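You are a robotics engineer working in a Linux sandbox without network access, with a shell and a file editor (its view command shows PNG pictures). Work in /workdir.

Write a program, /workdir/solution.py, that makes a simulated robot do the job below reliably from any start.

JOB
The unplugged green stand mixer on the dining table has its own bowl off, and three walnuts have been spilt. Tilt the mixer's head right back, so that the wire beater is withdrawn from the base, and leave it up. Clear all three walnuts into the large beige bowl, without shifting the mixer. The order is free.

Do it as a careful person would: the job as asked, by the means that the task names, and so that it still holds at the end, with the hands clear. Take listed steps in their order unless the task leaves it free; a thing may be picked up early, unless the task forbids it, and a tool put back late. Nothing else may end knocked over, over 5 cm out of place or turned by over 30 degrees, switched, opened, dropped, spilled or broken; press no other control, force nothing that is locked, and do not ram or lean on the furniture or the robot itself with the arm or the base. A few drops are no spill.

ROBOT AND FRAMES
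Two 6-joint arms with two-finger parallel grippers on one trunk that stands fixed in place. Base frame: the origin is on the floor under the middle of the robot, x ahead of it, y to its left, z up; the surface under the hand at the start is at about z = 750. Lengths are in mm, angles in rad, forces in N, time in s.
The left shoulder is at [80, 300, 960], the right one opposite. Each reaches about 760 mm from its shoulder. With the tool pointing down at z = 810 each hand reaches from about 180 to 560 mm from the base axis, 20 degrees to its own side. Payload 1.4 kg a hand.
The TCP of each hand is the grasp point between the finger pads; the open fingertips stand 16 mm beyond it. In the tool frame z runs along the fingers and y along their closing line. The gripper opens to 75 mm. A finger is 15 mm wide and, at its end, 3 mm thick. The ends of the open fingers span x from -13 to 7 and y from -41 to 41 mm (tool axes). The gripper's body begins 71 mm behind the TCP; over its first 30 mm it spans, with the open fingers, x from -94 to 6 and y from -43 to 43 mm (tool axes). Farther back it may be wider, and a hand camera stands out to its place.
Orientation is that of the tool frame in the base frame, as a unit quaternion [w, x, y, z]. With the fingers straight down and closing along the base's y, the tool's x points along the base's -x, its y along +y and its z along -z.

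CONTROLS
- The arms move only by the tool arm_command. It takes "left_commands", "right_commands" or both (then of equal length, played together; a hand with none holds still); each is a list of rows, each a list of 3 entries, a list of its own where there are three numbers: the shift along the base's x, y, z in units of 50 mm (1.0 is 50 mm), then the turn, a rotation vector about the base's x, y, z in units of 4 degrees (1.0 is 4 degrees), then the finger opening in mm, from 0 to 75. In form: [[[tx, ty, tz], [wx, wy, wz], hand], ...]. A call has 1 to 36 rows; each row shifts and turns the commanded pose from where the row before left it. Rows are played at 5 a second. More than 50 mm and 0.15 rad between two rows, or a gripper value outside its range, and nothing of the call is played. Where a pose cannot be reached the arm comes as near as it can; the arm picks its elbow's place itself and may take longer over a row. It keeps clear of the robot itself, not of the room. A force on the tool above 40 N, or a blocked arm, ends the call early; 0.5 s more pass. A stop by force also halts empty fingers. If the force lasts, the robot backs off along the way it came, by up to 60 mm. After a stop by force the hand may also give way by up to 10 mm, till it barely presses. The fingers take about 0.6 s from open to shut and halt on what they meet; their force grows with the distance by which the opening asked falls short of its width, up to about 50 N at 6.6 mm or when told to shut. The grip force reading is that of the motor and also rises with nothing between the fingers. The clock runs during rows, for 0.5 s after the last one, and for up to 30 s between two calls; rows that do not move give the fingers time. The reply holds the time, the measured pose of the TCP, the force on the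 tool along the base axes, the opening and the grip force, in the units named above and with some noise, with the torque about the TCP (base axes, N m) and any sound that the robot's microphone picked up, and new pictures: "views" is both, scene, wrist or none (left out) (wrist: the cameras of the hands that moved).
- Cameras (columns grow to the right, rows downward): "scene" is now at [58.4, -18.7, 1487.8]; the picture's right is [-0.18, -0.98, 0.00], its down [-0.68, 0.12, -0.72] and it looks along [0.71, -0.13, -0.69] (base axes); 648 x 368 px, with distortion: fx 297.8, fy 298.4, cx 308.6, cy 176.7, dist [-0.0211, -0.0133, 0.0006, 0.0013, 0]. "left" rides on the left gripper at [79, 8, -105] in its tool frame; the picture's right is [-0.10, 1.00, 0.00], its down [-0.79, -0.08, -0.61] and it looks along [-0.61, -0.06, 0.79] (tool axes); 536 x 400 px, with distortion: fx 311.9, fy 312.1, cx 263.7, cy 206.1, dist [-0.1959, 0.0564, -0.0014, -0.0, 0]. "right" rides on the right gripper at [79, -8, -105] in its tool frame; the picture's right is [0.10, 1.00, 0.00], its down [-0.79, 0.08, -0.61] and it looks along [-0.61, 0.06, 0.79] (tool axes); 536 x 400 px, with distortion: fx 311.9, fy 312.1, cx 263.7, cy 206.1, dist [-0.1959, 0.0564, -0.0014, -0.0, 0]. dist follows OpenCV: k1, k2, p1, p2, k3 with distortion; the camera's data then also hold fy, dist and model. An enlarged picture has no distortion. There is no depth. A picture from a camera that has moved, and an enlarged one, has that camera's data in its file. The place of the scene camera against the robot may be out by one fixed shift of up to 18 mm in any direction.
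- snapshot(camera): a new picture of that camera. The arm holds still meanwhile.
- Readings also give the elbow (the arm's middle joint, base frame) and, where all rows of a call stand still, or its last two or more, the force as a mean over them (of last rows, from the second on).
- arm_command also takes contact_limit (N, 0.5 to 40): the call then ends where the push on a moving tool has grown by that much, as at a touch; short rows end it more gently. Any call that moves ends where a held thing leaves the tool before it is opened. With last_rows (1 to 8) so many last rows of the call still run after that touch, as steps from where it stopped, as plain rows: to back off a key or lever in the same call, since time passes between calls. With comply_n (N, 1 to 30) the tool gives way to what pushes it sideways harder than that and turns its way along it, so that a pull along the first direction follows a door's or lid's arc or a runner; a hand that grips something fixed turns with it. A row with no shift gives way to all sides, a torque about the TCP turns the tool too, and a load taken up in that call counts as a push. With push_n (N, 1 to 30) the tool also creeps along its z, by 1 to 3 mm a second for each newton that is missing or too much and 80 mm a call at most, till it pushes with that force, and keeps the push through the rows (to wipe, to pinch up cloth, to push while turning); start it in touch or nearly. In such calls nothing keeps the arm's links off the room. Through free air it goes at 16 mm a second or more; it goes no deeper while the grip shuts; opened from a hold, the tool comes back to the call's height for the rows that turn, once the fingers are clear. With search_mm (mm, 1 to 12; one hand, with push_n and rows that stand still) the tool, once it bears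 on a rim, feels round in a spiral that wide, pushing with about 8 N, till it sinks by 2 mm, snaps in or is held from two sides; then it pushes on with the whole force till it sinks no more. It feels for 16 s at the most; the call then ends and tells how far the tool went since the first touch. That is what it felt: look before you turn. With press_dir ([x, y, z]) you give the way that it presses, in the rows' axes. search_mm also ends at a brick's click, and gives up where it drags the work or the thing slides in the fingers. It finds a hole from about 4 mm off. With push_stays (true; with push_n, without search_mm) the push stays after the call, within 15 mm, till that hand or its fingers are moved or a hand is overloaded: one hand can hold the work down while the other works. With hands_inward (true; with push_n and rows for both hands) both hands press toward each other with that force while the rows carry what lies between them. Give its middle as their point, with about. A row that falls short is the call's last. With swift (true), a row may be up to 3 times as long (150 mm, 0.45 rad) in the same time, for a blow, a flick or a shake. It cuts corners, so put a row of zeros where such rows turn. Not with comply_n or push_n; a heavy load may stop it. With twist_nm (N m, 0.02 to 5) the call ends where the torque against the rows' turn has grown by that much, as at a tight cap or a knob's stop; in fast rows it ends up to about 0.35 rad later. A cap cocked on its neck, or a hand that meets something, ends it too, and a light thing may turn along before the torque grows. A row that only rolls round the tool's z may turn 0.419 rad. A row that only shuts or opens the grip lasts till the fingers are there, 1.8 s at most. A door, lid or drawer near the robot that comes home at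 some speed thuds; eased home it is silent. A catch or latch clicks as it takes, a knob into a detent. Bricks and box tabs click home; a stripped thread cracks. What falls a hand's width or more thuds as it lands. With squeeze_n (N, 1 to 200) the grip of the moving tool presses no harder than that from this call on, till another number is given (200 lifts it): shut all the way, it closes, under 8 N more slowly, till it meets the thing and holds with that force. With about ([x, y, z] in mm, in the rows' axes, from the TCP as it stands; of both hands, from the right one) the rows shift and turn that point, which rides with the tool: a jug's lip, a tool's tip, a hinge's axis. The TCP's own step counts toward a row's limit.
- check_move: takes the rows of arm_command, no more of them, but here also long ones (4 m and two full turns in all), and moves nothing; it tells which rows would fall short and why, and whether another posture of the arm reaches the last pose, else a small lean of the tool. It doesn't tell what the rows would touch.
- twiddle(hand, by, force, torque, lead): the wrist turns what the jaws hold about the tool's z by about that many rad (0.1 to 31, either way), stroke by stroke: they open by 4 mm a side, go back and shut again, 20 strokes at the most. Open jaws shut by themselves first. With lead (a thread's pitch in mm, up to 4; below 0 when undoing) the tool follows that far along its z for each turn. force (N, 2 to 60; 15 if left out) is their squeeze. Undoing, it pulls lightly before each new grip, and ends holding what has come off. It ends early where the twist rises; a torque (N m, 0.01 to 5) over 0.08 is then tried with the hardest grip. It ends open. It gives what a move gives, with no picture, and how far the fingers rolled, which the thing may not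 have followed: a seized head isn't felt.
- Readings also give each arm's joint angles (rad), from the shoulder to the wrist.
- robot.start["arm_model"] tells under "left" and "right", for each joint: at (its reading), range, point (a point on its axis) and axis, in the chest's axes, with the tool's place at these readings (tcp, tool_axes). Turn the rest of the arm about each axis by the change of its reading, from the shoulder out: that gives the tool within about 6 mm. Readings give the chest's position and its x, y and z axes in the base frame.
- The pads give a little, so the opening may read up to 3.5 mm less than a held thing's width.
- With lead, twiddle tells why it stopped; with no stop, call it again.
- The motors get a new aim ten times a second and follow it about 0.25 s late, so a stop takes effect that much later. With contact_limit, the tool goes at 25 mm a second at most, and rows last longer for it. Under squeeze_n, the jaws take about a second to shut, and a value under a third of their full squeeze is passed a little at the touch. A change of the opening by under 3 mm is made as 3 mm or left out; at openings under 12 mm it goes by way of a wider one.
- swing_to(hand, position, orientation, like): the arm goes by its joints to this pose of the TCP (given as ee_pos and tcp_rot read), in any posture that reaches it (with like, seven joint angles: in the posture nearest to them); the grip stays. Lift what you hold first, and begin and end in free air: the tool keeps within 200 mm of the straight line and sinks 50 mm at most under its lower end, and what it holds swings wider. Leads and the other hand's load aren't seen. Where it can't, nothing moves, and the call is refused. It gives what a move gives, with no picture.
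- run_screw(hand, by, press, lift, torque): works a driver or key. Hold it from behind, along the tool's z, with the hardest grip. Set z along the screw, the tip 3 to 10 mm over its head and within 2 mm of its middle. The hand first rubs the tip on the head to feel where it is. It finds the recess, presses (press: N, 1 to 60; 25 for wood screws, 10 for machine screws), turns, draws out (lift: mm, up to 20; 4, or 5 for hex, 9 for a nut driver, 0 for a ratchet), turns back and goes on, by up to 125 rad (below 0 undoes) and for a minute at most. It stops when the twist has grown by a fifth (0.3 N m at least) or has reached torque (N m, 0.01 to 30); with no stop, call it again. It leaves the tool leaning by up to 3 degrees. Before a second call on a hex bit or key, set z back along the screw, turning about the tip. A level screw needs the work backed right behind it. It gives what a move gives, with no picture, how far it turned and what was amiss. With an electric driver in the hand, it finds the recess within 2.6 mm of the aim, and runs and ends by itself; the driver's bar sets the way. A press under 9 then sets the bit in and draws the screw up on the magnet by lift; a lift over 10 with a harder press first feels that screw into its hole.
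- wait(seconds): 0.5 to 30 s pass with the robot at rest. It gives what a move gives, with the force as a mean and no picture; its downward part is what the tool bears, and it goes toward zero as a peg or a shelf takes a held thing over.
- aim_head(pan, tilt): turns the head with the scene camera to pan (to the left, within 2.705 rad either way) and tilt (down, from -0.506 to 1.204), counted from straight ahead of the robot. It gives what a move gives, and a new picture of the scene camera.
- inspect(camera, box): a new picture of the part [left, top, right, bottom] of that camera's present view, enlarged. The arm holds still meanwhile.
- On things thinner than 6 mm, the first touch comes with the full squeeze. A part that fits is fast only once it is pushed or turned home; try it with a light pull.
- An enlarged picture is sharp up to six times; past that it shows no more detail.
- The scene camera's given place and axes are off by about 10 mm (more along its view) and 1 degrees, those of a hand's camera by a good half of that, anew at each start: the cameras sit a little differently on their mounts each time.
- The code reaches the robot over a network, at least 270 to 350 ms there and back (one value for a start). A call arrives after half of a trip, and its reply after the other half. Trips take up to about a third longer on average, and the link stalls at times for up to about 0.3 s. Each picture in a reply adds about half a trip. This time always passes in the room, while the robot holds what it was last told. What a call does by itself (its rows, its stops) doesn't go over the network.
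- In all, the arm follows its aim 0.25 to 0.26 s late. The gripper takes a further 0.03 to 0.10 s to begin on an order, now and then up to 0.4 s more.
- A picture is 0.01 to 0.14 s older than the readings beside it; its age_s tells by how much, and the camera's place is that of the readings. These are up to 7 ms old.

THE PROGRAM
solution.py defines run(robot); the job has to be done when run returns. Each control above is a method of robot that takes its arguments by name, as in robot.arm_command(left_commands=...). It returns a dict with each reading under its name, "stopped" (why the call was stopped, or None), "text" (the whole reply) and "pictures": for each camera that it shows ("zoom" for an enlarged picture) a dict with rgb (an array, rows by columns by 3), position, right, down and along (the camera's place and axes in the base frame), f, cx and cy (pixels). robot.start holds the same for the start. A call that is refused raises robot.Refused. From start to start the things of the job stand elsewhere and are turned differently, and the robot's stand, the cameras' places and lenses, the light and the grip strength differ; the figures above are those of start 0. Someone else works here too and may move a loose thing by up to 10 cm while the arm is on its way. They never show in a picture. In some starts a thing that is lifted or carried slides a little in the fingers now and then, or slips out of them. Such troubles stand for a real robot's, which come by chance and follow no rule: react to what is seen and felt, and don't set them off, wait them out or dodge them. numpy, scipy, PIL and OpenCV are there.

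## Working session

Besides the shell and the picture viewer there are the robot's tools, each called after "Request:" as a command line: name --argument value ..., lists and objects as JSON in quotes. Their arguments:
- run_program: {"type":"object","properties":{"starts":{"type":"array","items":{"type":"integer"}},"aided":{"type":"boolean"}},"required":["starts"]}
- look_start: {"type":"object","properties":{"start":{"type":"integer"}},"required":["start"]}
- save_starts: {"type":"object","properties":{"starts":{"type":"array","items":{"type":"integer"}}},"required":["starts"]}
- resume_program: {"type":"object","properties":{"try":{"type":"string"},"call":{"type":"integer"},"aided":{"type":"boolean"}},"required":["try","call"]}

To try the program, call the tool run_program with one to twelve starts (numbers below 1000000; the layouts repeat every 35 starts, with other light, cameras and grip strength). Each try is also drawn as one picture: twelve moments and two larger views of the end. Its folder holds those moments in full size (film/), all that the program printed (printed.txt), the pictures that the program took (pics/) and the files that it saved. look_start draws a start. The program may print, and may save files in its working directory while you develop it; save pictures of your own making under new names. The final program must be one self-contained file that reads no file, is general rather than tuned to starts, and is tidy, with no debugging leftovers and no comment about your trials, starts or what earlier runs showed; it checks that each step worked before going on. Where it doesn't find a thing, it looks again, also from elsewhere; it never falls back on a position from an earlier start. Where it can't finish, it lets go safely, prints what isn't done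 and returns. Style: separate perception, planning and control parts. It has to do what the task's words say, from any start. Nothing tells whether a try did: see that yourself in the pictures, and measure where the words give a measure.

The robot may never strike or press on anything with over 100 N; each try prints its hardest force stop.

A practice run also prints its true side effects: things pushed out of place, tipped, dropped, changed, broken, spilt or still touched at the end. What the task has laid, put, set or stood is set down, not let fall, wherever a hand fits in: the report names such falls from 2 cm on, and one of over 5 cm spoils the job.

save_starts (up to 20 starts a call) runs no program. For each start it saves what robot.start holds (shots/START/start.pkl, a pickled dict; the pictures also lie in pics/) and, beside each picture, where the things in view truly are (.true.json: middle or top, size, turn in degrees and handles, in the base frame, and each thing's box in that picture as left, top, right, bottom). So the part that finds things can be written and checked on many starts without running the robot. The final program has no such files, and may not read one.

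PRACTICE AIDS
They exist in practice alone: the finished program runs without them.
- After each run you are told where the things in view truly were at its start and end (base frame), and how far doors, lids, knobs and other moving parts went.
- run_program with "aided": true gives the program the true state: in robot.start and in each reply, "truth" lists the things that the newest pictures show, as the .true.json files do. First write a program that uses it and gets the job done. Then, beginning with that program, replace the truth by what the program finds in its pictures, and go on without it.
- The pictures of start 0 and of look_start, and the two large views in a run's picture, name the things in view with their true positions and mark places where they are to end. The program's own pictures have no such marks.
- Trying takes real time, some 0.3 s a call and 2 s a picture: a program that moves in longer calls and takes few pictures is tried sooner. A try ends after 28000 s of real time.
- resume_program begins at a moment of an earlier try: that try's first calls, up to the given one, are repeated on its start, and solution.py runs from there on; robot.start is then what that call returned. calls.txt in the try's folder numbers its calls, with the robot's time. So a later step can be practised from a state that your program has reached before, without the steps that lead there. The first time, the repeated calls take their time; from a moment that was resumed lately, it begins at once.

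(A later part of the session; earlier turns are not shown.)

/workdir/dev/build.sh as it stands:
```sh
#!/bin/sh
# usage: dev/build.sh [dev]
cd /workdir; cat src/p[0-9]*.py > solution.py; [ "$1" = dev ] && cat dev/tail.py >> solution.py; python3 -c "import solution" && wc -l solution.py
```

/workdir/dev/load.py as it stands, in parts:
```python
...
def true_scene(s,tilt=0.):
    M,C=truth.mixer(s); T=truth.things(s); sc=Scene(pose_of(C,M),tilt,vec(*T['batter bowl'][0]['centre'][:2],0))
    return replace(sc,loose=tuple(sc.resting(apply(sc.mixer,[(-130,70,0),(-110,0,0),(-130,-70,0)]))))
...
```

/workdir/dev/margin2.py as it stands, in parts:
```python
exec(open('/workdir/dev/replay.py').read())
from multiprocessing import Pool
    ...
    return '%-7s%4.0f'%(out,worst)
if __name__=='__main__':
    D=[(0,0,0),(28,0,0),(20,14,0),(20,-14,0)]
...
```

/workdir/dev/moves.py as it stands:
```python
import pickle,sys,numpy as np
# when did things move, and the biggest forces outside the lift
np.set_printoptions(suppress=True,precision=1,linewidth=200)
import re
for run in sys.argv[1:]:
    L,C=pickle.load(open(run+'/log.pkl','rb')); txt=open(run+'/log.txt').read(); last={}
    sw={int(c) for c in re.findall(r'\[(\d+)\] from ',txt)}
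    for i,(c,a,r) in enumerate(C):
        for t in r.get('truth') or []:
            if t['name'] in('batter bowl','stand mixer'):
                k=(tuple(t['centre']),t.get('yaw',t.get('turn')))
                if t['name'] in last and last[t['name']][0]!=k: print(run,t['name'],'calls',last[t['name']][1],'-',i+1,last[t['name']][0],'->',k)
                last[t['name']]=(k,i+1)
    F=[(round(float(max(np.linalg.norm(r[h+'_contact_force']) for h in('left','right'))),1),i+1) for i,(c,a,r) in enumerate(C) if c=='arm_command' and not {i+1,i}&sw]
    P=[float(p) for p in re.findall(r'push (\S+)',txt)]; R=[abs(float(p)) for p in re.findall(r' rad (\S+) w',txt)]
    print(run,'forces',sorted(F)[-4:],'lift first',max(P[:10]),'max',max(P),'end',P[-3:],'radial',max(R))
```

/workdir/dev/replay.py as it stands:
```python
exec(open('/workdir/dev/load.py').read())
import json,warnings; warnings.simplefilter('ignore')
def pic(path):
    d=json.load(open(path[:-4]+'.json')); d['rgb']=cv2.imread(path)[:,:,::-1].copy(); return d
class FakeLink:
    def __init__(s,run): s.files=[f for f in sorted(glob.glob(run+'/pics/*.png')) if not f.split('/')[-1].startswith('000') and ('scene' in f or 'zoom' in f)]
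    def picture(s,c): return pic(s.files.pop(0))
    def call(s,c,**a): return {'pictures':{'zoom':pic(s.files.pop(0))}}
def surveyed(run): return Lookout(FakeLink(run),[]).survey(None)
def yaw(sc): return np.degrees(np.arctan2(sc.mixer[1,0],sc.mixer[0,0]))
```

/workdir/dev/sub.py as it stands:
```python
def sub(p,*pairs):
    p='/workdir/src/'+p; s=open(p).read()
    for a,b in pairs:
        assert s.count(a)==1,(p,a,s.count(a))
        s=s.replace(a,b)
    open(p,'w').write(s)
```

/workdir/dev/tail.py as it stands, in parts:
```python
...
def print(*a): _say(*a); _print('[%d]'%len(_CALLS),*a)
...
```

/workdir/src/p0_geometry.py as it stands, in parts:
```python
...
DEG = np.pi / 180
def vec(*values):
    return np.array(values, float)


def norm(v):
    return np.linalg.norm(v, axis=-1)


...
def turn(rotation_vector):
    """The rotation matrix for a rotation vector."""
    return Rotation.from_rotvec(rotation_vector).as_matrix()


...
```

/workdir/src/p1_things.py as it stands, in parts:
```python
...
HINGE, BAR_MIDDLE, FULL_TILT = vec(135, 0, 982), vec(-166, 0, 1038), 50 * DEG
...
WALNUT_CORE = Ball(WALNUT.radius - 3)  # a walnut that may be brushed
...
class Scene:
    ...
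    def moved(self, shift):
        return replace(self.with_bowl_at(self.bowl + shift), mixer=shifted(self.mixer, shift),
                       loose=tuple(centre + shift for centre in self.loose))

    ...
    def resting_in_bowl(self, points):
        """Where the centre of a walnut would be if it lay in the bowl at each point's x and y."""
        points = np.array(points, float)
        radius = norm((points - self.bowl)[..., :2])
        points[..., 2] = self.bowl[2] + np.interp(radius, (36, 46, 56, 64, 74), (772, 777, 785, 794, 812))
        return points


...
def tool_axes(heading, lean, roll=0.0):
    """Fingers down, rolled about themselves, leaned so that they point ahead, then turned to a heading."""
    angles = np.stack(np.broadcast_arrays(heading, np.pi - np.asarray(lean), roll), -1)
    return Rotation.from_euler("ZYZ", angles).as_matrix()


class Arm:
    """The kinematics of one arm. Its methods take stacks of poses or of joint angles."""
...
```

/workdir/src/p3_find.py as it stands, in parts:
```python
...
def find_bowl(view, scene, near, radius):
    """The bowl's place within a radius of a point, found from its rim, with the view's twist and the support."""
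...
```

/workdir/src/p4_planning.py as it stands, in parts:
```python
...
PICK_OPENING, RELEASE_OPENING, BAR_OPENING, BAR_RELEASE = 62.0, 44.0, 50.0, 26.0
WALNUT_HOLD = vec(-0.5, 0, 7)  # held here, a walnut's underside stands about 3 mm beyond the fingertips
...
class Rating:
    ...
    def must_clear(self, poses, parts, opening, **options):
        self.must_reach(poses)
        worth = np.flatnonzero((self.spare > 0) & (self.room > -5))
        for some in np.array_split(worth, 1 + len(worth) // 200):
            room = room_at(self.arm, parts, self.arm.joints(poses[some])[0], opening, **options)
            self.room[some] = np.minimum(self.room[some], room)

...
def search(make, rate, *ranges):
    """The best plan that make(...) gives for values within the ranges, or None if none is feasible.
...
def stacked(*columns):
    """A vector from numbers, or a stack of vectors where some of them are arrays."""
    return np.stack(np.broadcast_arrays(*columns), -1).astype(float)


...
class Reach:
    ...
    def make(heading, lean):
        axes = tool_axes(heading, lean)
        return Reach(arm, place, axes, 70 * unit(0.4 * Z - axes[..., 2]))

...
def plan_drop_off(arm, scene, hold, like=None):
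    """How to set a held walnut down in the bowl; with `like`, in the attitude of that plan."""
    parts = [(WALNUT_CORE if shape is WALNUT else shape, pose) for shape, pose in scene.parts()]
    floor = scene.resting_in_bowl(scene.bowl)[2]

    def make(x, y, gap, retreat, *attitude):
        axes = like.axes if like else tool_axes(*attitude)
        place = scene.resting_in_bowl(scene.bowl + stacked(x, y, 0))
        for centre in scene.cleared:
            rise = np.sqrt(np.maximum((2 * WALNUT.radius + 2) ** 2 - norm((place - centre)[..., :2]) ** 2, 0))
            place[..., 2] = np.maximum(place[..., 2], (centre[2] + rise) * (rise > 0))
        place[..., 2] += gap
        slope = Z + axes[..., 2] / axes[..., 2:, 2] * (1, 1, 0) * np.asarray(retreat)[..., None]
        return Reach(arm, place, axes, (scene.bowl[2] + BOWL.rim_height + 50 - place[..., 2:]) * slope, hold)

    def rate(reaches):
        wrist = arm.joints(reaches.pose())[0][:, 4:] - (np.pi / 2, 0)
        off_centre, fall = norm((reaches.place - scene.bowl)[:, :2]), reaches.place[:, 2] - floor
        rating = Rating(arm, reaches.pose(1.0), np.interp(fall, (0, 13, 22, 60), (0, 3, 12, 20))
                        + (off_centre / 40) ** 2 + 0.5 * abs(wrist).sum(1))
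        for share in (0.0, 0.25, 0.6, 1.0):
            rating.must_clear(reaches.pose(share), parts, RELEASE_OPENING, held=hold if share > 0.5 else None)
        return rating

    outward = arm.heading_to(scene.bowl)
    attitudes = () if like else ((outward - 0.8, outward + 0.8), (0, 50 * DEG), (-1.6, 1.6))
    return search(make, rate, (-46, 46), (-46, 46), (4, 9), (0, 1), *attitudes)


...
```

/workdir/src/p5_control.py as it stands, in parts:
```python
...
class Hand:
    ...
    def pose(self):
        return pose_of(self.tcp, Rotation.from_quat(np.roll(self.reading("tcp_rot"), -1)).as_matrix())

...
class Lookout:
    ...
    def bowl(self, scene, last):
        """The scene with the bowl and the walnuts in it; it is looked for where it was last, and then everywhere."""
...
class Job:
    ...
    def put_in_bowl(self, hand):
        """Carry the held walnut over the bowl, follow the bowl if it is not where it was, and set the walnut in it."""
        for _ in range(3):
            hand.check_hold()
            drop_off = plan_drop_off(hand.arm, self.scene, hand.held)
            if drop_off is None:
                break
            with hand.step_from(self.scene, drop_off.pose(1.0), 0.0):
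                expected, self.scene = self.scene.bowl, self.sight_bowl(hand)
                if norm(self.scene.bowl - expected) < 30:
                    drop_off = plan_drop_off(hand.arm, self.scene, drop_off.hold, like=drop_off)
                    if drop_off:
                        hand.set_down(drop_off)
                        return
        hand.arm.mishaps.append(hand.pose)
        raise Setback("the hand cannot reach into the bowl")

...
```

Request:
run_program --starts '[221,6,11,18,0,29]' --aided true

```text
start 221: the program ran to its end; ended at 368 s after 158 calls; force stops 0; side effects: none; picture: runs/025_start221/film.png
truly, at the start (base frame, mm): stand mixer head middle [729.0, 22.0, 1036.0], turned to -0.0 degrees (shut 0.0, open 50.0); walnut middle [679.0, -127.0, 800.0], turned 45.0 degrees; batter bowl middle [387.0, 64.0, 796.0], turned -142.0 degrees; walnut middle [580.0, -28.0, 800.0], turned 45.0 degrees; walnut middle [643.0, -64.0, 806.0], turned 45.0 degrees; stand mixer beater middle [672.0, -35.0, 881.0], turned to 0.0 degrees (shut 0.0, open 180.0); stand mixer plug middle [792.0, 255.0, 771.0], turned 45.0 degrees; stand mixer middle [721.0, 14.0, 862.0], turned -45.0 degrees
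truly, at the end (base frame, mm): stand mixer head middle [789.0, 82.0, 1111.0], turned to 49.7 degrees (shut 0.0, open 50.0); walnut middle [365.0, 41.0, 771.0], turned 66.0 degrees; batter bowl middle [387.0, 64.0, 796.0], turned -142.0 degrees; walnut middle [363.0, 92.0, 771.0], turned 14.0 degrees; walnut middle [387.0, 67.0, 771.0], turned 43.0 degrees; iron teapot lid middle [128.0, 694.0, 962.0], turned -45.0 degrees; iron teapot middle [117.0, 705.0, 953.0], turned 135.0 degrees; black box lid middle [114.0, 764.0, 870.0], turned -45.0 degrees; black wooden box middle [114.0, 764.0, 806.0], turned -45.0 degrees
truly, parts that move: stand mixer head turns from 0 (shut) to 50 (open) degrees: -0 at the start, -0 to 50 on the way, 49.7 at the end; stand mixer beater turns from 0 (shut) to 180 (open) degrees: 0 at the start, 0 to 0.1 on the way, 0.1 at the end; stand mixer speed dial turns from 0 (shut) to 120 (open) degrees: 0 at the start, 0 to 0 on the way, 0 at the end
[0] FAULT far 0 0.48
[6] CAMERA error set to [33.7 -4.7  0. ]
[6] Setback: neither hand can follow the mixer's handle all the way.
[10] Setback: neither hand can follow the mixer's handle all the way.
[79] CAMERA error set to [29.   7.5  0. ]
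[158] Done: the head is right back and the walnuts are in the bowl.
[158] time 367.4 cpu 75

start 6: the program ran to its end; ended at 353 s after 161 calls; force stops 0; side effects: none; picture: runs/025_start6/film.png
truly, at the start (base frame, mm): stand mixer head middle [729.0, 22.0, 1036.0], turned to -0.0 degrees (shut 0.0, open 50.0); walnut middle [679.0, -127.0, 800.0], turned 45.0 degrees; batter bowl middle [399.0, 123.0, 796.0], turned -162.0 degrees; walnut middle [580.0, -28.0, 800.0], turned 45.0 degrees; walnut middle [643.0, -64.0, 806.0], turned 45.0 degrees; stand mixer beater middle [672.0, -35.0, 881.0], turned to 0.0 degrees (shut 0.0, open 180.0); stand mixer plug middle [792.0, 255.0, 771.0], turned 45.0 degrees; stand mixer middle [721.0, 14.0, 862.0], turned -45.0 degrees
truly, at the end (base frame, mm): stand mixer head middle [789.0, 82.0, 1111.0], turned to 49.7 degrees (shut 0.0, open 50.0); walnut middle [381.0, 100.0, 771.0], turned 70.0 degrees; batter bowl middle [399.0, 123.0, 796.0], turned -162.0 degrees; walnut middle [374.0, 149.0, 771.0], turned 29.0 degrees; walnut middle [434.0, 110.0, 771.0], turned 150.0 degrees; iron teapot middle [117.0, 705.0, 953.0], turned 135.0 degrees; black box lid middle [114.0, 764.0, 870.0], turned -45.0 degrees; black wooden box middle [114.0, 764.0, 806.0], turned -45.0 degrees
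truly, parts that move: stand mixer head turns from 0 (shut) to 50 (open) degrees: -0 at the start, -0 to 50 on the way, 49.7 at the end; stand mixer beater turns from 0 (shut) to 180 (open) degrees: 0 at the start, 0 to 0.1 on the way, 0.1 at the end
[0] FAULT far 0 0.64
[6] CAMERA error set to [32.3 10.7  0. ]
[6] Setback: neither hand can follow the mixer's handle all the way.
[10] Setback: neither hand can follow the mixer's handle all the way.
[84] CAMERA error set to [29.2  6.9  0. ]
[161] Done: the head is right back and the walnuts are in the bowl.
[161] time 350.6 cpu 76

start 11: the program ran to its end; ended at 379 s after 164 calls; force stops 0; side effects: none; picture: runs/025_start11/film.png
truly, at the start (base frame, mm): stand mixer head middle [729.0, 22.0, 1036.0], turned to -0.0 degrees (shut 0.0, open 50.0); walnut middle [679.0, -127.0, 800.0], turned 45.0 degrees; batter bowl middle [387.0, 64.0, 796.0], turned -142.0 degrees; walnut middle [580.0, -28.0, 800.0], turned 45.0 degrees; walnut middle [643.0, -64.0, 806.0], turned 45.0 degrees; stand mixer beater middle [672.0, -35.0, 881.0], turned to 0.0 degrees (shut 0.0, open 180.0); stand mixer plug middle [792.0, 255.0, 771.0], turned 45.0 degrees; stand mixer middle [721.0, 14.0, 862.0], turned -45.0 degrees
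truly, at the end (base frame, mm): stand mixer head middle [789.0, 82.0, 1112.0], turned to 49.9 degrees (shut 0.0, open 50.0); walnut middle [370.0, 44.0, 773.0], turned 75.0 degrees; batter bowl middle [387.0, 64.0, 796.0], turned -142.0 degrees; walnut middle [412.0, 69.0, 773.0], turned -180.0 degrees; walnut middle [381.0, 94.0, 771.0], turned -14.0 degrees; iron teapot lid middle [128.0, 694.0, 962.0], turned -45.0 degrees; iron teapot middle [117.0, 705.0, 953.0], turned 135.0 degrees; black box lid middle [114.0, 764.0, 870.0], turned -45.0 degrees; black wooden box middle [114.0, 764.0, 806.0], turned -45.0 degrees
truly, parts that move: stand mixer head turns from 0 (shut) to 50 (open) degrees: -0 at the start, -0 to 50 on the way, 49.9 at the end; stand mixer beater turns from 0 (shut) to 180 (open) degrees: 0 at the start, 0 to 0.1 on the way, 0.1 at the end
[0] FAULT far 0 0.3
[6] CAMERA error set to [34.  -0.5  0. ]
[6] Setback: neither hand can follow the mixer's handle all the way.
[10] Setback: neither hand can follow the mixer's handle all the way.
[77] CAMERA error set to [29.2  6.9  0. ]
[164] Done: the head is right back and the walnuts are in the bowl.
[164] time 376.1 cpu 77

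start 18: the program ran to its end; ended at 377 s after 162 calls; force stops 0; side effects: none; picture: runs/025_start18/film.png
truly, at the start (base frame, mm): stand mixer head middle [729.0, 93.0, 1036.0], turned to -0.0 degrees (shut 0.0, open 50.0); walnut middle [679.0, -57.0, 800.0], turned 45.0 degrees; batter bowl middle [491.0, 218.0, 796.0], turned 139.0 degrees; walnut middle [580.0, 42.0, 800.0], turned 45.0 degrees; walnut middle [643.0, 7.0, 806.0], turned 45.0 degrees; stand mixer beater middle [672.0, 35.0, 881.0], turned to 0.0 degrees (shut 0.0, open 180.0); stand mixer middle [721.0, 85.0, 862.0], turned -45.0 degrees; stand mixer plug middle [792.0, 325.0, 771.0], turned 45.0 degrees
truly, at the end (base frame, mm): stand mixer head middle [789.0, 153.0, 1112.0], turned to 49.9 degrees (shut 0.0, open 50.0); walnut middle [471.0, 226.0, 771.0], turned 53.0 degrees; batter bowl middle [491.0, 218.0, 796.0], turned 139.0 degrees; walnut middle [499.0, 208.0, 773.0], turned 67.0 degrees; walnut middle [510.0, 255.0, 772.0], turned -41.0 degrees; iron teapot lid middle [128.0, 764.0, 962.0], turned -45.0 degrees; iron teapot middle [117.0, 776.0, 953.0], turned 135.0 degrees
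truly, parts that move: stand mixer head turns from 0 (shut) to 50 (open) degrees: -0 at the start, -0 to 50 on the way, 49.9 at the end; stand mixer beater turns from 0 (shut) to 180 (open) degrees: 0 at the start, 0 to 0 on the way, 0 at the end; stand mixer speed dial turns from 0 (shut) to 120 (open) degrees: 0 at the start, 0 to 0 on the way, 0 at the end
[0] FAULT far 2 0.43
[6] CAMERA error set to [33.4  6.2  0. ]
[56] CAMERA error set to [28.7  8.7  0. ]
[108] Setback: no hand can bring a walnut to the bowl.
[162] Done: the head is right back and the walnuts are in the bowl.
[162] time 374.4 cpu 84

start 0: the program ran to its end; ended at 432 s after 194 calls; force stops 0; side effects: none; picture: runs/025_start0/film.png
truly, at the start (base frame, mm): stand mixer head middle [731.0, -150.0, 1036.0], turned to -0.0 degrees (shut 0.0, open 50.0); walnut middle [590.0, -220.0, 800.0], turned 0.0 degrees; batter bowl middle [575.0, 162.0, 796.0], turned 28.0 degrees; walnut middle [590.0, -80.0, 800.0], turned 0.0 degrees; walnut middle [610.0, -150.0, 806.0], turned 0.0 degrees; stand mixer beater middle [650.0, -150.0, 881.0], turned to 0.0 degrees (shut 0.0, open 180.0); stand mixer middle [720.0, -150.0, 862.0], turned -90.0 degrees
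truly, at the end (base frame, mm): stand mixer head middle [816.0, -150.0, 1112.0], turned to 49.9 degrees (shut 0.0, open 50.0); walnut middle [539.0, 177.0, 773.0], turned 0.0 degrees; batter bowl middle [575.0, 162.0, 796.0], turned 28.0 degrees; walnut middle [569.0, 141.0, 773.0], turned 60.0 degrees; walnut middle [593.0, 194.0, 771.0], turned 15.0 degrees
truly, parts that move: stand mixer head turns from 0 (shut) to 50 (open) degrees: -0 at the start, -0 to 50 on the way, 49.9 at the end; stand mixer beater turns from 0 (shut) to 180 (open) degrees: 0 at the start, 0 to 0.1 on the way, 0.1 at the end; stand mixer speed dial turns from 0 (shut) to 120 (open) degrees: 0 at the start, 0 to 0 on the way, 0 at the end
[0] FAULT far 1 0.82
[7] CAMERA error set to [33.9 -3.1  0. ]
[72] CAMERA error set to [28.3 10.   0. ]
[194] Done: the head is right back and the walnuts are in the bowl.
[194] time 429.1 cpu 79

start 29: the program ran to its end; ended at 324 s after 141 calls; force stops 0; side effects: walnut was let fall 3 cm into its place; picture: runs/025_start29/film.png
truly, at the start (base frame, mm): stand mixer head middle [623.0, -128.0, 1036.0], turned to -0.0 degrees (shut 0.0, open 50.0); walnut middle [474.0, -78.0, 800.0], turned -45.0 degrees; batter bowl middle [697.0, 178.0, 796.0], turned 29.0 degrees; walnut middle [573.0, 21.0, 800.0], turned -45.0 degrees; walnut middle [537.0, -42.0, 806.0], turned -45.0 degrees; stand mixer speed dial middle [624.0, -232.0, 1038.0], turned to 0.0 degrees (shut 0.0, open 120.0); stand mixer beater middle [566.0, -71.0, 881.0], turned to 0.0 degrees (shut 0.0, open 180.0); stand mixer middle [615.0, -120.0, 862.0], turned -135.0 degrees; stand mixer cord middle [799.0, -273.0, 761.0]
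truly, at the end (base frame, mm): stand mixer head middle [683.0, -188.0, 1112.0], turned to 49.9 degrees (shut 0.0, open 50.0); walnut middle [693.0, 171.0, 771.0], turned -33.0 degrees; batter bowl middle [698.0, 173.0, 796.0], turned 34.0 degrees; walnut middle [712.0, 132.0, 773.0], turned 3.0 degrees; walnut middle [721.0, 188.0, 773.0], turned 102.0 degrees; stand mixer speed dial middle [667.0, -275.0, 1056.0], turned to 0.0 degrees (shut 0.0, open 120.0)
truly, parts that move: stand mixer head turns from 0 (shut) to 50 (open) degrees: -0 at the start, -0 to 50 on the way, 49.9 at the end; stand mixer speed dial turns from 0 (shut) to 120 (open) degrees: 0 at the start, 0 to 0 on the way, 0 at the end; stand mixer beater turns from 0 (shut) to 180 (open) degrees: 0 at the start, 0 to 0.1 on the way, 0.1 at the end
[0] FAULT far 1 0.86
[6] CAMERA error set to [33.   8.2  0. ]
[65] CAMERA error set to [27.3 12.4  0. ]
[141] Done: the head is right back and the walnuts are in the bowl.
[141] time 321.0 cpu 59
```

```bash
cd /workdir; dev/build.sh; sed -n '/CAMERA error set to \[27/,$p' runs/025_start29/log.txt | cut -c1-170 | grep -v "fit_mixer\|find_bowl \|find_walnuts " ; python3 dev/moves.py runs/025_start29 | cut -c1-200 | head -20
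```

```text
1651 solution.py
CAMERA error set to [27.3 12.4  0. ]
  plan_drop_off left [710.2 188.5 778.1] [-11.  43.  -3.] merit -14.1 (2s)
  plan_clearing left [497.7 -64.3 799.8] [-32.  36.   0.] merit -1.2 (5s)
  [67] find_walnuts* [473. -83. 809.] e[-1. -5.  9.] [533. -47. 813.] e[-4. -5.  7.] (3)
  [70] find_walnuts* [471. -85. 807.] e[-3. -7.  7.] (3)
  [73] find_walnuts* [472. -85. 806.] e[-2. -7.  6.] (3)
   [78] left open 0 width 32.7 force 14.7 tcp [466.2 -80.2 809.2]
  plan_drop_off left [710.2 188.5 778.1] [-11.  43.  -3.] merit -14.1 (2s)
  [81] find_bowl* [702.  177.3   3.5] tw [-1.4 -1.8] sup 0.76 err [ 5. -1.  4.]
  [81] find_walnuts*  (3)
  plan_drop_off left [687.9 175.1 784.5] [-11.  43.  -3.] merit -10.3 (2s)
   [84] left open 44 width 43.6 force 0.0 tcp [684.8 176.  789.4]
  plan_drop_off left [719.6 144.4 785.3] [-12.  48. -35.] merit -15.7 (2s)
  plan_clearing left [597.8  33.5 799.8] [-34.  38.   0.] merit -1.9 (4s)
  [92] find_walnuts* [572.  15. 808.] e[-1. -6.  8.] (3)
  [95] find_walnuts* [571.  15. 806.] e[-2. -6.  6.] (3)
  [98] find_walnuts* [573.  15. 805.] e[-0. -6.  5.] (3)
   [101] left open 0 width 32.7 force 14.9 tcp [568.4  16.9 810.3]
  plan_drop_off left [719.6 144.4 785.3] [-12.  48. -35.] merit -15.7 (2s)
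  [104] find_bowl* [717.8 169.7   0.2] tw [ 0.4 -1.1] sup 0.67 err [21. -8.  0.]
  [104] find_walnuts* [694. 172. 777.] e[ 2. -5.  6.] (3)
  plan_drop_off left [712.9 125.6 785.3] [-12.  48. -35.] merit -14.9 (2s)
   [110] left open 44 width 43.6 force 0.1 tcp [710.8 128.4 791.9]
  plan_drop_off left [718.4 196.7 811.8] [-5. 50.  6.] merit -18.8 (2s)
  plan_clearing left [561.9 -29.6 805.2] [-73.  48.  -0.] merit -3.3 (3s)
  [118] find_walnuts* [537. -52. 813.] e[ -0. -10.   7.] (3)
  [121] find_walnuts* [535. -50. 812.] e[-2. -8.  6.] (3)
  [124] find_walnuts* [535. -51. 812.] e[-2. -9.  6.] (3)
   [129] left open 0 width 32.7 force 14.8 tcp [533.2 -45.4 814. ]
  plan_drop_off left [718.4 196.7 811.8] [-5. 50.  6.] merit -18.8 (2s)
  [132] find_bowl* [701.  176.6   5.1] tw [-2.2 -1.9] sup 1.00 err [3. 4. 5.]
  [132] find_walnuts* [714. 136. 779.] e[2. 4. 6.] (3)
  plan_drop_off left [694.5 187.3 816.8] [-5. 50.  6.] merit -17.0 (2s)
   [135] left open 44 width 43.6 force 0.1 tcp [689.5 188.2 822.7]
Done: the head is right back and the walnuts are in the bowl.
time 321.0 cpu 59
runs/025_start29 batter bowl calls 105 - 106 ((697.0, 178.0, 796.0), 29.0) -> ((697.0, 178.0, 796.0), 30.0)
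runs/025_start29 batter bowl calls 106 - 107 ((697.0, 178.0, 796.0), 30.0) -> ((698.0, 177.0, 796.0), 31.0)
runs/025_start29 batter bowl calls 107 - 108 ((698.0, 177.0, 796.0), 31.0) -> ((698.0, 175.0, 796.0), 33.0)
runs/025_start29 batter bowl calls 109 - 110 ((698.0, 175.0, 796.0), 33.0) -> ((698.0, 173.0, 796.0), 34.0)
runs/025_start29 forces [(9.0, 103), (9.2, 105), (9.6, 107), (9.7, 106)] lift first 14.2 max 14.2 end [11.7, 12.5, 3.5] radial 3.3
```

```bash
cd /workdir && cat > /tmp/t.py <<'EOF'
import glob,re,numpy as np
np.set_printoptions(suppress=True,precision=1,linewidth=200)
D=[];Zs=[]
for f in sorted(glob.glob('runs/01[456]_*/log.txt')+glob.glob('runs/02[014]_*/log.txt')):
    last=None; armed=False
    for l in open(f):
        m=re.search(r'find_bowl(\*?) \[([^\]]*)\].*sup ([\d.]+)',l)
        if m:
            p=np.array(m[2].split(),float)
            if m[1] and last is not None: D.append((np.linalg.norm(p-last),float(m[3]),f[5:-8])); armed=True
            last=p
        m=re.search(r'plan_drop_off \w+ \[([^\]]*)\]',l)
        if m and armed: Zs.append((float(m[1].split()[2])-last[2]-772,f[5:-8])); armed=False
d=np.array([x[0] for x in D]); print(len(d),np.percentile(d,[50,75,90,97,100]),[(round(a),b,c) for a,b,c in D if a>18])
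s=np.array([x[1] for x in D]); print('support',np.percentile(s,[0,2,10,50])*100)
z=np.array([x[0] for x in Zs]); print('height above floor',np.percentile(z,[50,75,90,97,100]),[(round(a),b) for a,b in Zs if a>16])
EOF
python3 /tmp/t.py
```

```text
157 [10.2 13.3 15.  16.5 20.1] [(20, 0.93, '021_start49')]
support [72.  81.4 93.6 99. ]
height above floor [ 9.  10.  12.4 13.  35.8] [(36, '020_start29')]
```

```bash
cd /workdir && grep "plan_drop_off\|find_bowl\*\|open 44" runs/020_start29/log.txt | cut -c1-110; cat > /tmp/t.py <<'EOF'
exec(open('/workdir/dev/replay.py').read())
from multiprocessing import Pool
def one(seed):
    rng=np.random.default_rng(seed); arm=Arm('left'); ts=replace(true_scene(29),tilt=FULL_TILT,loose=()); out=[]
    off=vec(rng.normal(3,9),rng.normal(0,4),0); hand=vec(rng.normal(3,3),rng.normal(0,3),rng.normal(4,2))
    for n in range(3):
        a=plan_drop_off(arm,ts.moved(off),WALNUT_HOLD); sc=ts.moved(hand)
        b=plan_drop_off(arm,sc,WALNUT_HOLD,like=a); c=plan_drop_off(arm,sc,WALNUT_HOLD)
        f=lambda p,s:'%4.0f%4.0f h%3.0f m%4.0f'%(*(p.place-s.bowl)[:2],p.place[2]-s.bowl[2]-772,p.merit) if p else 'None'
        out.append(f(b,sc)+' (free h%3.0f m%4.0f)'%(c.place[2]-sc.bowl[2]-772,c.merit))
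        p=(b or c).place-hand+vec(*rng.normal(0,5,2),0); r=norm((p-ts.bowl)[:2]); p=ts.bowl+(p-ts.bowl)*min(1,42/r)
        ts=replace(ts,cleared=ts.cleared+(ts.resting_in_bowl(p),))
    return ' | '.join(out)
if __name__=='__main__':
    with Pool(2) as P: print('\n'.join(P.map(one,range(16))))
EOF
cp /tmp/t.py dev/farbowl.py; OMP_NUM_THREADS=1 timeout 550 python3 dev/farbowl.py
```

```text
  plan_drop_off left [679.9 184.4 779.3] [-12.  39.   5.] merit -8.5 (3s)
  plan_drop_off left [679.9 184.4 779.3] [-12.  39.   5.] merit -8.5 (3s)
  [74] find_bowl* [699.5 182.4   4.8] tw [-2.  -0.9] sup 0.97 err [3. 4. 5.]
  plan_drop_off left [686.2 190.2 785.8] [-12.  39.   5.] merit -9.1 (2s)
   [77] left open 44 width 43.6 force 0.0 tcp [681.3 192.5 790.8]
  plan_drop_off left [676.8 136.7 783.5] [-28.  44. -37.] merit -11.0 (3s)
  plan_drop_off left [676.8 136.7 783.5] [-28.  44. -37.] merit -11.0 (3s)
  [99] find_bowl* [698.7 180.7   5.9] tw [-1.9 -0.7] sup 0.97 err [2. 3. 6.]
  plan_drop_off left [681.2 141.5 789.8] [-28.  44. -37.] merit -11.1 (2s)
   [103] left open 44 width 43.9 force 0.1 tcp [677.5 143.2 794.3]
  plan_drop_off left [682.8 153.2 809.4] [-11.  48. -14.] merit -16.3 (3s)
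  plan_drop_off left [682.8 153.2 809.4] [-11.  48. -14.] merit -16.3 (3s)
  [121] find_bowl* [697.  178.6   6.5] tw [-2.  -1.5] sup 0.91 err [-0.  1.  6.]
  plan_drop_off left [685.5 158.3 814.3] [-11.  48. -14.] merit -16.3 (2s)
   [124] left open 44 width 43.9 force 0.1 tcp [679.2 156.3 819.9]
 -15  -0 h  9 m  -9 (free h  6 m -10) |   10  44 h 13 m -12 (free h 10 m -13) |   -6 -43 h 13 m -11 (free h 14 m -14)
 -15   2 h  9 m -10 (free h  7 m -10) |   -1  44 h 13 m -12 (free h 12 m -12) |    8 -44 h 13 m -13 (free h 12 m -12)
 -11  15 h  8 m -10 (free h  5 m -10) |   -1 -45 h 13 m -12 (free h 12 m -11) |  -30 -27 h 13 m -12 (free h 35 m -17)
 -13   2 h  9 m -10 (free h  8 m -10) |   11  41 h 12 m -12 (free h 12 m -12) |  -15 -15 h 41 m -17 (free h 41 m -17)
 -15   7 h  6 m -11 (free h  8 m -10) |   -6 -43 h 13 m -12 (free h 13 m -12) |    9  42 h 12 m -12 (free h 12 m -12)
 -16  -3 h  8 m  -9 (free h  6 m  -9) |   10  43 h 13 m -12 (free h 11 m -11) |   14 -43 h 14 m -13 (free h 12 m -14)
 -14   2 h  9 m  -9 (free h  8 m  -9) |  -17 -39 h 12 m -11 (free h 12 m -11) |   18  41 h 13 m -12 (free h 13 m -12)
 -14  11 h  7 m -10 (free h  8 m -10) |   11  46 h 13 m -13 (free h 12 m -12) |   -2 -44 h 13 m -12 (free h 11 m -11)
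 -14   7 h  8 m  -9 (free h  8 m  -9) |    3 -44 h 13 m -11 (free h 12 m -11) |    3  43 h 12 m -11 (free h 12 m -12)
 -13   8 h  9 m  -9 (free h  8 m  -9) |   -2 -41 h 11 m -11 (free h 10 m -12) |   21  40 h 13 m -12 (free h 13 m -12)
 -14   2 h  9 m  -9 (free h  9 m  -9) |   -8 -37 h 10 m -11 (free h 12 m -12) |    8  43 h 13 m -12 (free h 12 m -13)
 -15  -7 h  9 m -10 (free h  8 m -10) |    7  32 h  9 m -12 (free h 11 m -12) |   -1 -46 h 13 m -14 (free h 13 m -14)
 -15   2 h  9 m -10 (free h  6 m -10) |   -0  41 h 11 m -11 (free h  9 m -13) |   -6 -44 h 13 m -12 (free h 13 m -13)
 -10  13 h  9 m -11 (free h  7 m -10) |   -7 -45 h 13 m -13 (free h 10 m -12) |   -4  18 h 39 m -17 (free h 37 m -17)
 -14   4 h  9 m  -9 (free h  7 m -10) |   22  41 h 14 m -13 (free h 13 m -12) |  -13 -40 h 12 m -11 (free h 13 m -13)
 -14   9 h  6 m -10 (free h  6 m -10) |   -5 -44 h 13 m -12 (free h 13 m -13) |   15  41 h 13 m -12 (free h 13 m -13)
```

```bash
cd /workdir && sed -e "s#^from multiprocessing import Pool#from multiprocessing import Pool\nWALNUT_CORE=Ball(WALNUT.radius-float(sys.argv[1])); import inspect\nsrc=open('/workdir/src/p4_planning.py').read().replace('(-46, 46)','(-%s, %s)'%(sys.argv[2],sys.argv[2])); exec(src)#" -e "s#range(16)#[2,3,13,16,17,18,19,20,21,22]#" dev/farbowl.py > /tmp/t.py; for a in "3 54" "7 46" "7 54"; do echo "core,range $a"; OMP_NUM_THREADS=1 timeout 180 python3 /tmp/t.py $a | cut -d'|' -f2,3; done
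```

```text
core,range 3 54
   -8  34 h  9 m -11 (free h  8 m -13) |  -13 -19 h 40 m -17 (free h 40 m -17)
   14 -45 h 14 m -14 (free h  9 m -13) |    7  43 h 12 m -12 (free h  8 m -13)
  -13 -43 h 13 m -12 (free h 11 m -12) |   -3  19 h 41 m -17 (free h 42 m -17)
   17  41 h 13 m -13 (free h 10 m -13) |   -2 -44 h 13 m -12 (free h 13 m -13)
   13  43 h 13 m -12 (free h 13 m -12) |    8 -44 h 13 m -13 (free h 16 m -16)
  -11 -43 h 13 m -12 (free h 12 m -12) |   10  46 h 13 m -14 (free h 13 m -13)
   -1 -44 h 13 m -12 (free h 11 m -12) |   11  42 h 13 m -12 (free h 10 m -13)
   -3 -44 h 13 m -12 (free h 10 m -13) |   17  43 h 13 m -15 (free h 14 m -15)
   12  43 h 12 m -11 (free h 13 m -11) |   13 -44 h 14 m -13 (free h 13 m -12)
  -12 -41 h 12 m -11 (free h 12 m -11) |    5  45 h 12 m -12 (free h  9 m -12)
core,range 7 46
  -22 -36 h 12 m -11 (free h 12 m -12) |  -14 -16 h 39 m -17 (free h 13 m -14)
   11  43 h 13 m -12 (free h 11 m -13) |   -5 -46 h 13 m -15 (free h 10 m -15)
  -16 -41 h 13 m -12 (free h  8 m -11) |  -15 -19 h 39 m -17 (free h 13 m -14)
  -11 -29 h  9 m -11 (free h 10 m -12) |    0  46 h 13 m -13 (free h 13 m -13)
   -7 -42 h 12 m -11 (free h 11 m -12) |  -13 -21 h 40 m -17 (free h 11 m -13)
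   -3 -42 h 12 m -12 (free h 11 m -12) |   14  42 h 13 m -12 (free h 13 m -13)
    7  40 h 11 m -11 (free h  8 m -13) |   -4 -41 h 11 m -11 (free h 11 m -12)
    6  41 h 11 m -11 (free h 11 m -13) |   -9 -45 h 13 m -13 (free h 12 m -14)
    4  41 h 12 m -10 (free h 10 m -10) |    5 -45 h 13 m -12 (free h 13 m -12)
   -8 -39 h 11 m -11 (free h 13 m -12) |   -1  43 h 12 m -11 (free h 12 m -11)
core,range 7 54
   -8  39 h 11 m -11 (free h  6 m -12) |    5 -46 h 13 m -15 (free h 40 m -17)
    1  45 h 13 m -12 (free h 13 m -14) |  -12 -42 h 13 m -12 (free h 13 m -14)
  -15 -22 h  9 m -12 (free h  7 m -12) |   -5  24 h 40 m -17 (free h 13 m -16)
  -18 -35 h 10 m -11 (free h 13 m -12) |   16  37 h 11 m -13 (free h 11 m -14)
   -7 -44 h 13 m -12 (free h 11 m -13) |   -3  31 h  9 m -11 (free h 10 m -12)
    9  39 h 11 m -12 (free h 13 m -13) |   -1 -44 h 13 m -12 (free h 13 m -12)
  -14 -29 h  9 m -11 (free h 11 m -11) |    3  40 h 11 m -14 (free h 10 m -13)
  -13 -30 h  9 m -12 (free h 10 m -12) |   22  37 h 12 m -13 (free h 11 m -13)
    3  43 h 13 m -11 (free h 11 m -12) |   -2 -44 h 13 m -12 (free h 11 m -12)
    4  40 h 11 m -10 (free h 12 m -11) |   -4 -31 h  9 m -11 (free h 10 m -12)
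```

```bash
cd /workdir && cp -r src dev/src_before_drop && cat > /tmp/e.py <<'EOF'
exec(open('/workdir/dev/sub.py').read())
sub('p4_planning.py',
('''    """How to set a held walnut down in the bowl; with `like`, in the attitude of that plan."""''',
'''    """How to set a held walnut down in the bowl: beside the others if there is room, else on them.

    With `like`, the hand keeps close to the attitude of that plan.
    """'''),
('''    def make(x, y, gap, retreat, *attitude):
        axes = like.axes if like else tool_axes(*attitude)
        place = scene.resting_in_bowl(scene.bowl + stacked(x, y, 0))
        for centre in scene.cleared:
''','''    def make(beneath, x, y, gap, retreat, *attitude):
        axes = turn(stacked(*attitude)) @ like.axes if like else tool_axes(*attitude)
        place = scene.resting_in_bowl(scene.bowl + stacked(x, y, 0))
        for centre in beneath:
'''),
('''            rating.must_clear(reaches.pose(share), parts, RELEASE_OPENING, held=hold if share > 0.5 else None)
''','''            rating.must_clear(reaches.pose(share), parts, RELEASE_OPENING, held=hold if share > 0.5 else None)
        for centre in scene.cleared:
            rating.room = np.minimum(rating.room, 2 * (norm(reaches.place - centre) - 2 * WALNUT_CORE.radius))
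'''),
('''    attitudes = () if like else ((outward - 0.8, outward + 0.8), (0, 50 * DEG), (-1.6, 1.6))
    return search(make, rate, (-46, 46), (-46, 46), (4, 9), (0, 1), *attitudes)
''','''    attitudes = [(-0.12, 0.12)] * 3 if like else [(outward - 0.8, outward + 0.8), (0, 50 * DEG), (-1.6, 1.6)]
    ranges = (-46, 46), (-46, 46), (4, 9), (0, 1), *attitudes
    plan = search(partial(make, ()), rate, *ranges)
    if plan is None and scene.cleared:
        plan = search(partial(make, scene.cleared), rate, *ranges)
    return plan
'''))
sub('p5_control.py',('if norm(self.scene.bowl - expected) < 30:','if norm(self.scene.bowl - expected) < 20:'))
EOF
python3 /tmp/e.py; sed -i "s#range(16)#range(24)#" dev/farbowl.py; OMP_NUM_THREADS=1 timeout 560 python3 dev/farbowl.py
```

```text
 -14   7 h  9 m  -9 (free h  6 m -10) |  -11 -36 h 10 m -11 (free h  7 m -13) |   28  39 h 13 m -14 (free h 13 m -15)
 -14   3 h  9 m -10 (free h  7 m -10) |    8  42 h 12 m -11 (free h 12 m -12) |   -3 -45 h 12 m -12 (free h 12 m -13)
 -14   6 h  8 m  -9 (free h  5 m -10) |   -4 -42 h 11 m -12 (free h 11 m -13) |   18  40 h 13 m -12 (free h 13 m -13)
 -15   1 h  8 m  -9 (free h  8 m -10) |    6  40 h 10 m -11 (free h 10 m -12) |   14 -45 h 13 m -14 (free h 13 m -15)
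 -15   1 h  8 m -10 (free h  8 m -10) |    4  40 h 11 m -11 (free h 10 m -13) |   -2 -44 h 13 m -12 (free h 15 m -15)
 -15   3 h  7 m  -9 (free h  6 m  -9) |    5  42 h 11 m -11 (free h 10 m -12) |    9 -44 h 13 m -13 (free h 13 m -13)
 -14   6 h  7 m  -8 (free h  8 m  -9) |  -16 -35 h 10 m -10 (free h 13 m -11) |   18  44 h 13 m -13 (free h 17 m -17)
 -14   3 h  9 m  -9 (free h  8 m -10) |   -7 -40 h 11 m -11 (free h 11 m -12) |    8  43 h 13 m -11 (free h 12 m -13)
 -15   3 h  8 m  -9 (free h  8 m  -9) |   -5  41 h 11 m -11 (free h 12 m -11) |   -1 -43 h 12 m -12 (free h 13 m -12)
 -14   9 h  8 m  -9 (free h  8 m  -9) |  -18 -35 h 11 m -10 (free h 12 m -11) |   19  41 h 12 m -12 (free h 14 m -14)
 -15   3 h  8 m  -9 (free h  9 m  -9) |   -7 -41 h 11 m -11 (free h 11 m -11) |   18  39 h 12 m -12 (free h 13 m -12)
 -15   4 h  7 m -10 (free h  8 m -10) |  -16 -37 h 11 m -12 (free h 11 m -12) |    9  43 h 13 m -12 (free h 11 m -13)
 -13   9 h  8 m -10 (free h  6 m -10) |    6  43 h 13 m -11 (free h 10 m -12) |  -11 -38 h 10 m -11 (free h 14 m -13)
 -14   7 h  8 m -10 (free h  7 m -10) |  -14 -38 h 11 m -11 (free h  8 m -12) |   -8  21 h 39 m -17 (free h 11 m -15)
 -13   8 h  9 m  -9 (free h  7 m -10) |   -9 -42 h 12 m -11 (free h 10 m -12) |   10  46 h 14 m -14 (free h 15 m -14)
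 -15   2 h  7 m -10 (free h  6 m -10) |   -1  40 h 10 m -11 (free h 11 m -12) |    9 -44 h 13 m -13 (free h 12 m -14)
 -14   8 h  8 m -10 (free h  8 m -10) |   -0 -43 h 12 m -12 (free h 13 m -12) |   19  42 h 13 m -13 (free h 13 m -13)
 -13   8 h  9 m -10 (free h  9 m -10) |  -16 -40 h 12 m -12 (free h 11 m -12) |    9  42 h 12 m -11 (free h 12 m -12)
 -14   3 h  9 m -10 (free h  6 m -10) |   -7 -44 h 13 m -12 (free h 13 m -13) |    6  41 h 12 m -12 (free h 12 m -12)
 -14   4 h  9 m  -9 (free h  8 m -10) |  -11 -37 h 10 m -11 (free h 13 m -12) |    9  43 h 13 m -11 (free h 12 m -13)
 -15   0 h  9 m -10 (free h  9 m -10) |    5  40 h 10 m -11 (free h 10 m -12) |    2 -45 h 13 m -13 (free h 12 m -13)
 -15   3 h  9 m  -8 (free h  7 m  -9) |    6  40 h 11 m -10 (free h 11 m -11) |   -2 -44 h 13 m -11 (free h 12 m -12)
 -15   1 h  8 m  -9 (free h  7 m  -9) |   -1 -43 h 13 m -11 (free h 12 m -12) |    7  40 h 11 m -11 (free h 10 m -12)
 -14   4 h  9 m  -9 (free h  7 m -10) |   15  43 h 13 m -12 (free h 11 m -11) |   -8 -42 h 12 m -11 (free h 13 m -12)
```

```bash
cd /workdir && cat > /tmp/e.py <<'EOF'
exec(open('/workdir/dev/sub.py').read())
sub('p4_planning.py',('2 * (norm(reaches.place - centre) - 2 * WALNUT_CORE.radius))','norm(reaches.place - centre) - 2 * WALNUT_CORE.radius)'))
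EOF
python3 /tmp/e.py; dev/build.sh; awk 'length>120' solution.py; grep -c "_LOG\|FAULT\|truth" solution.py; cp solution.py dev/solution_final_b.py; sed -n '/^def plan_drop_off/,/^def plan_clearing/p' solution.py
```

```text
1660 solution.py
0
def plan_drop_off(arm, scene, hold, like=None):
    """How to set a held walnut down in the bowl: beside the others if there is room, else on them.

    With `like`, the hand keeps close to the attitude of that plan.
    """
    parts = [(WALNUT_CORE if shape is WALNUT else shape, pose) for shape, pose in scene.parts()]
    floor = scene.resting_in_bowl(scene.bowl)[2]

    def make(beneath, x, y, gap, retreat, *attitude):
        axes = turn(stacked(*attitude)) @ like.axes if like else tool_axes(*attitude)
        place = scene.resting_in_bowl(scene.bowl + stacked(x, y, 0))
        for centre in beneath:
            rise = np.sqrt(np.maximum((2 * WALNUT.radius + 2) ** 2 - norm((place - centre)[..., :2]) ** 2, 0))
            place[..., 2] = np.maximum(place[..., 2], (centre[2] + rise) * (rise > 0))
        place[..., 2] += gap
        slope = Z + axes[..., 2] / axes[..., 2:, 2] * (1, 1, 0) * np.asarray(retreat)[..., None]
        return Reach(arm, place, axes, (scene.bowl[2] + BOWL.rim_height + 50 - place[..., 2:]) * slope, hold)

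    def rate(reaches):
        wrist = arm.joints(reaches.pose())[0][:, 4:] - (np.pi / 2, 0)
        off_centre, fall = norm((reaches.place - scene.bowl)[:, :2]), reaches.place[:, 2] - floor
        rating = Rating(arm, reaches.pose(1.0), np.interp(fall, (0, 13, 22, 60), (0, 3, 12, 20))
                        + (off_centre / 40) ** 2 + 0.5 * abs(wrist).sum(1))
        for share in (0.0, 0.25, 0.6, 1.0):
            rating.must_clear(reaches.pose(share), parts, RELEASE_OPENING, held=hold if share > 0.5 else None)
        for centre in scene.cleared:
            rating.room = np.minimum(rating.room, norm(reaches.place - centre) - 2 * WALNUT_CORE.radius)
        return rating

    outward = arm.heading_to(scene.bowl)
    attitudes = [(-0.12, 0.12)] * 3 if like else [(outward - 0.8, outward + 0.8), (0, 50 * DEG), (-1.6, 1.6)]
    ranges = (-46, 46), (-46, 46), (4, 9), (0, 1), *attitudes
    plan = search(partial(make, ()), rate, *ranges)
    if plan is None and scene.cleared:
        plan = search(partial(make, scene.cleared), rate, *ranges)
    return plan


def plan_clearing(arms, scene):
```

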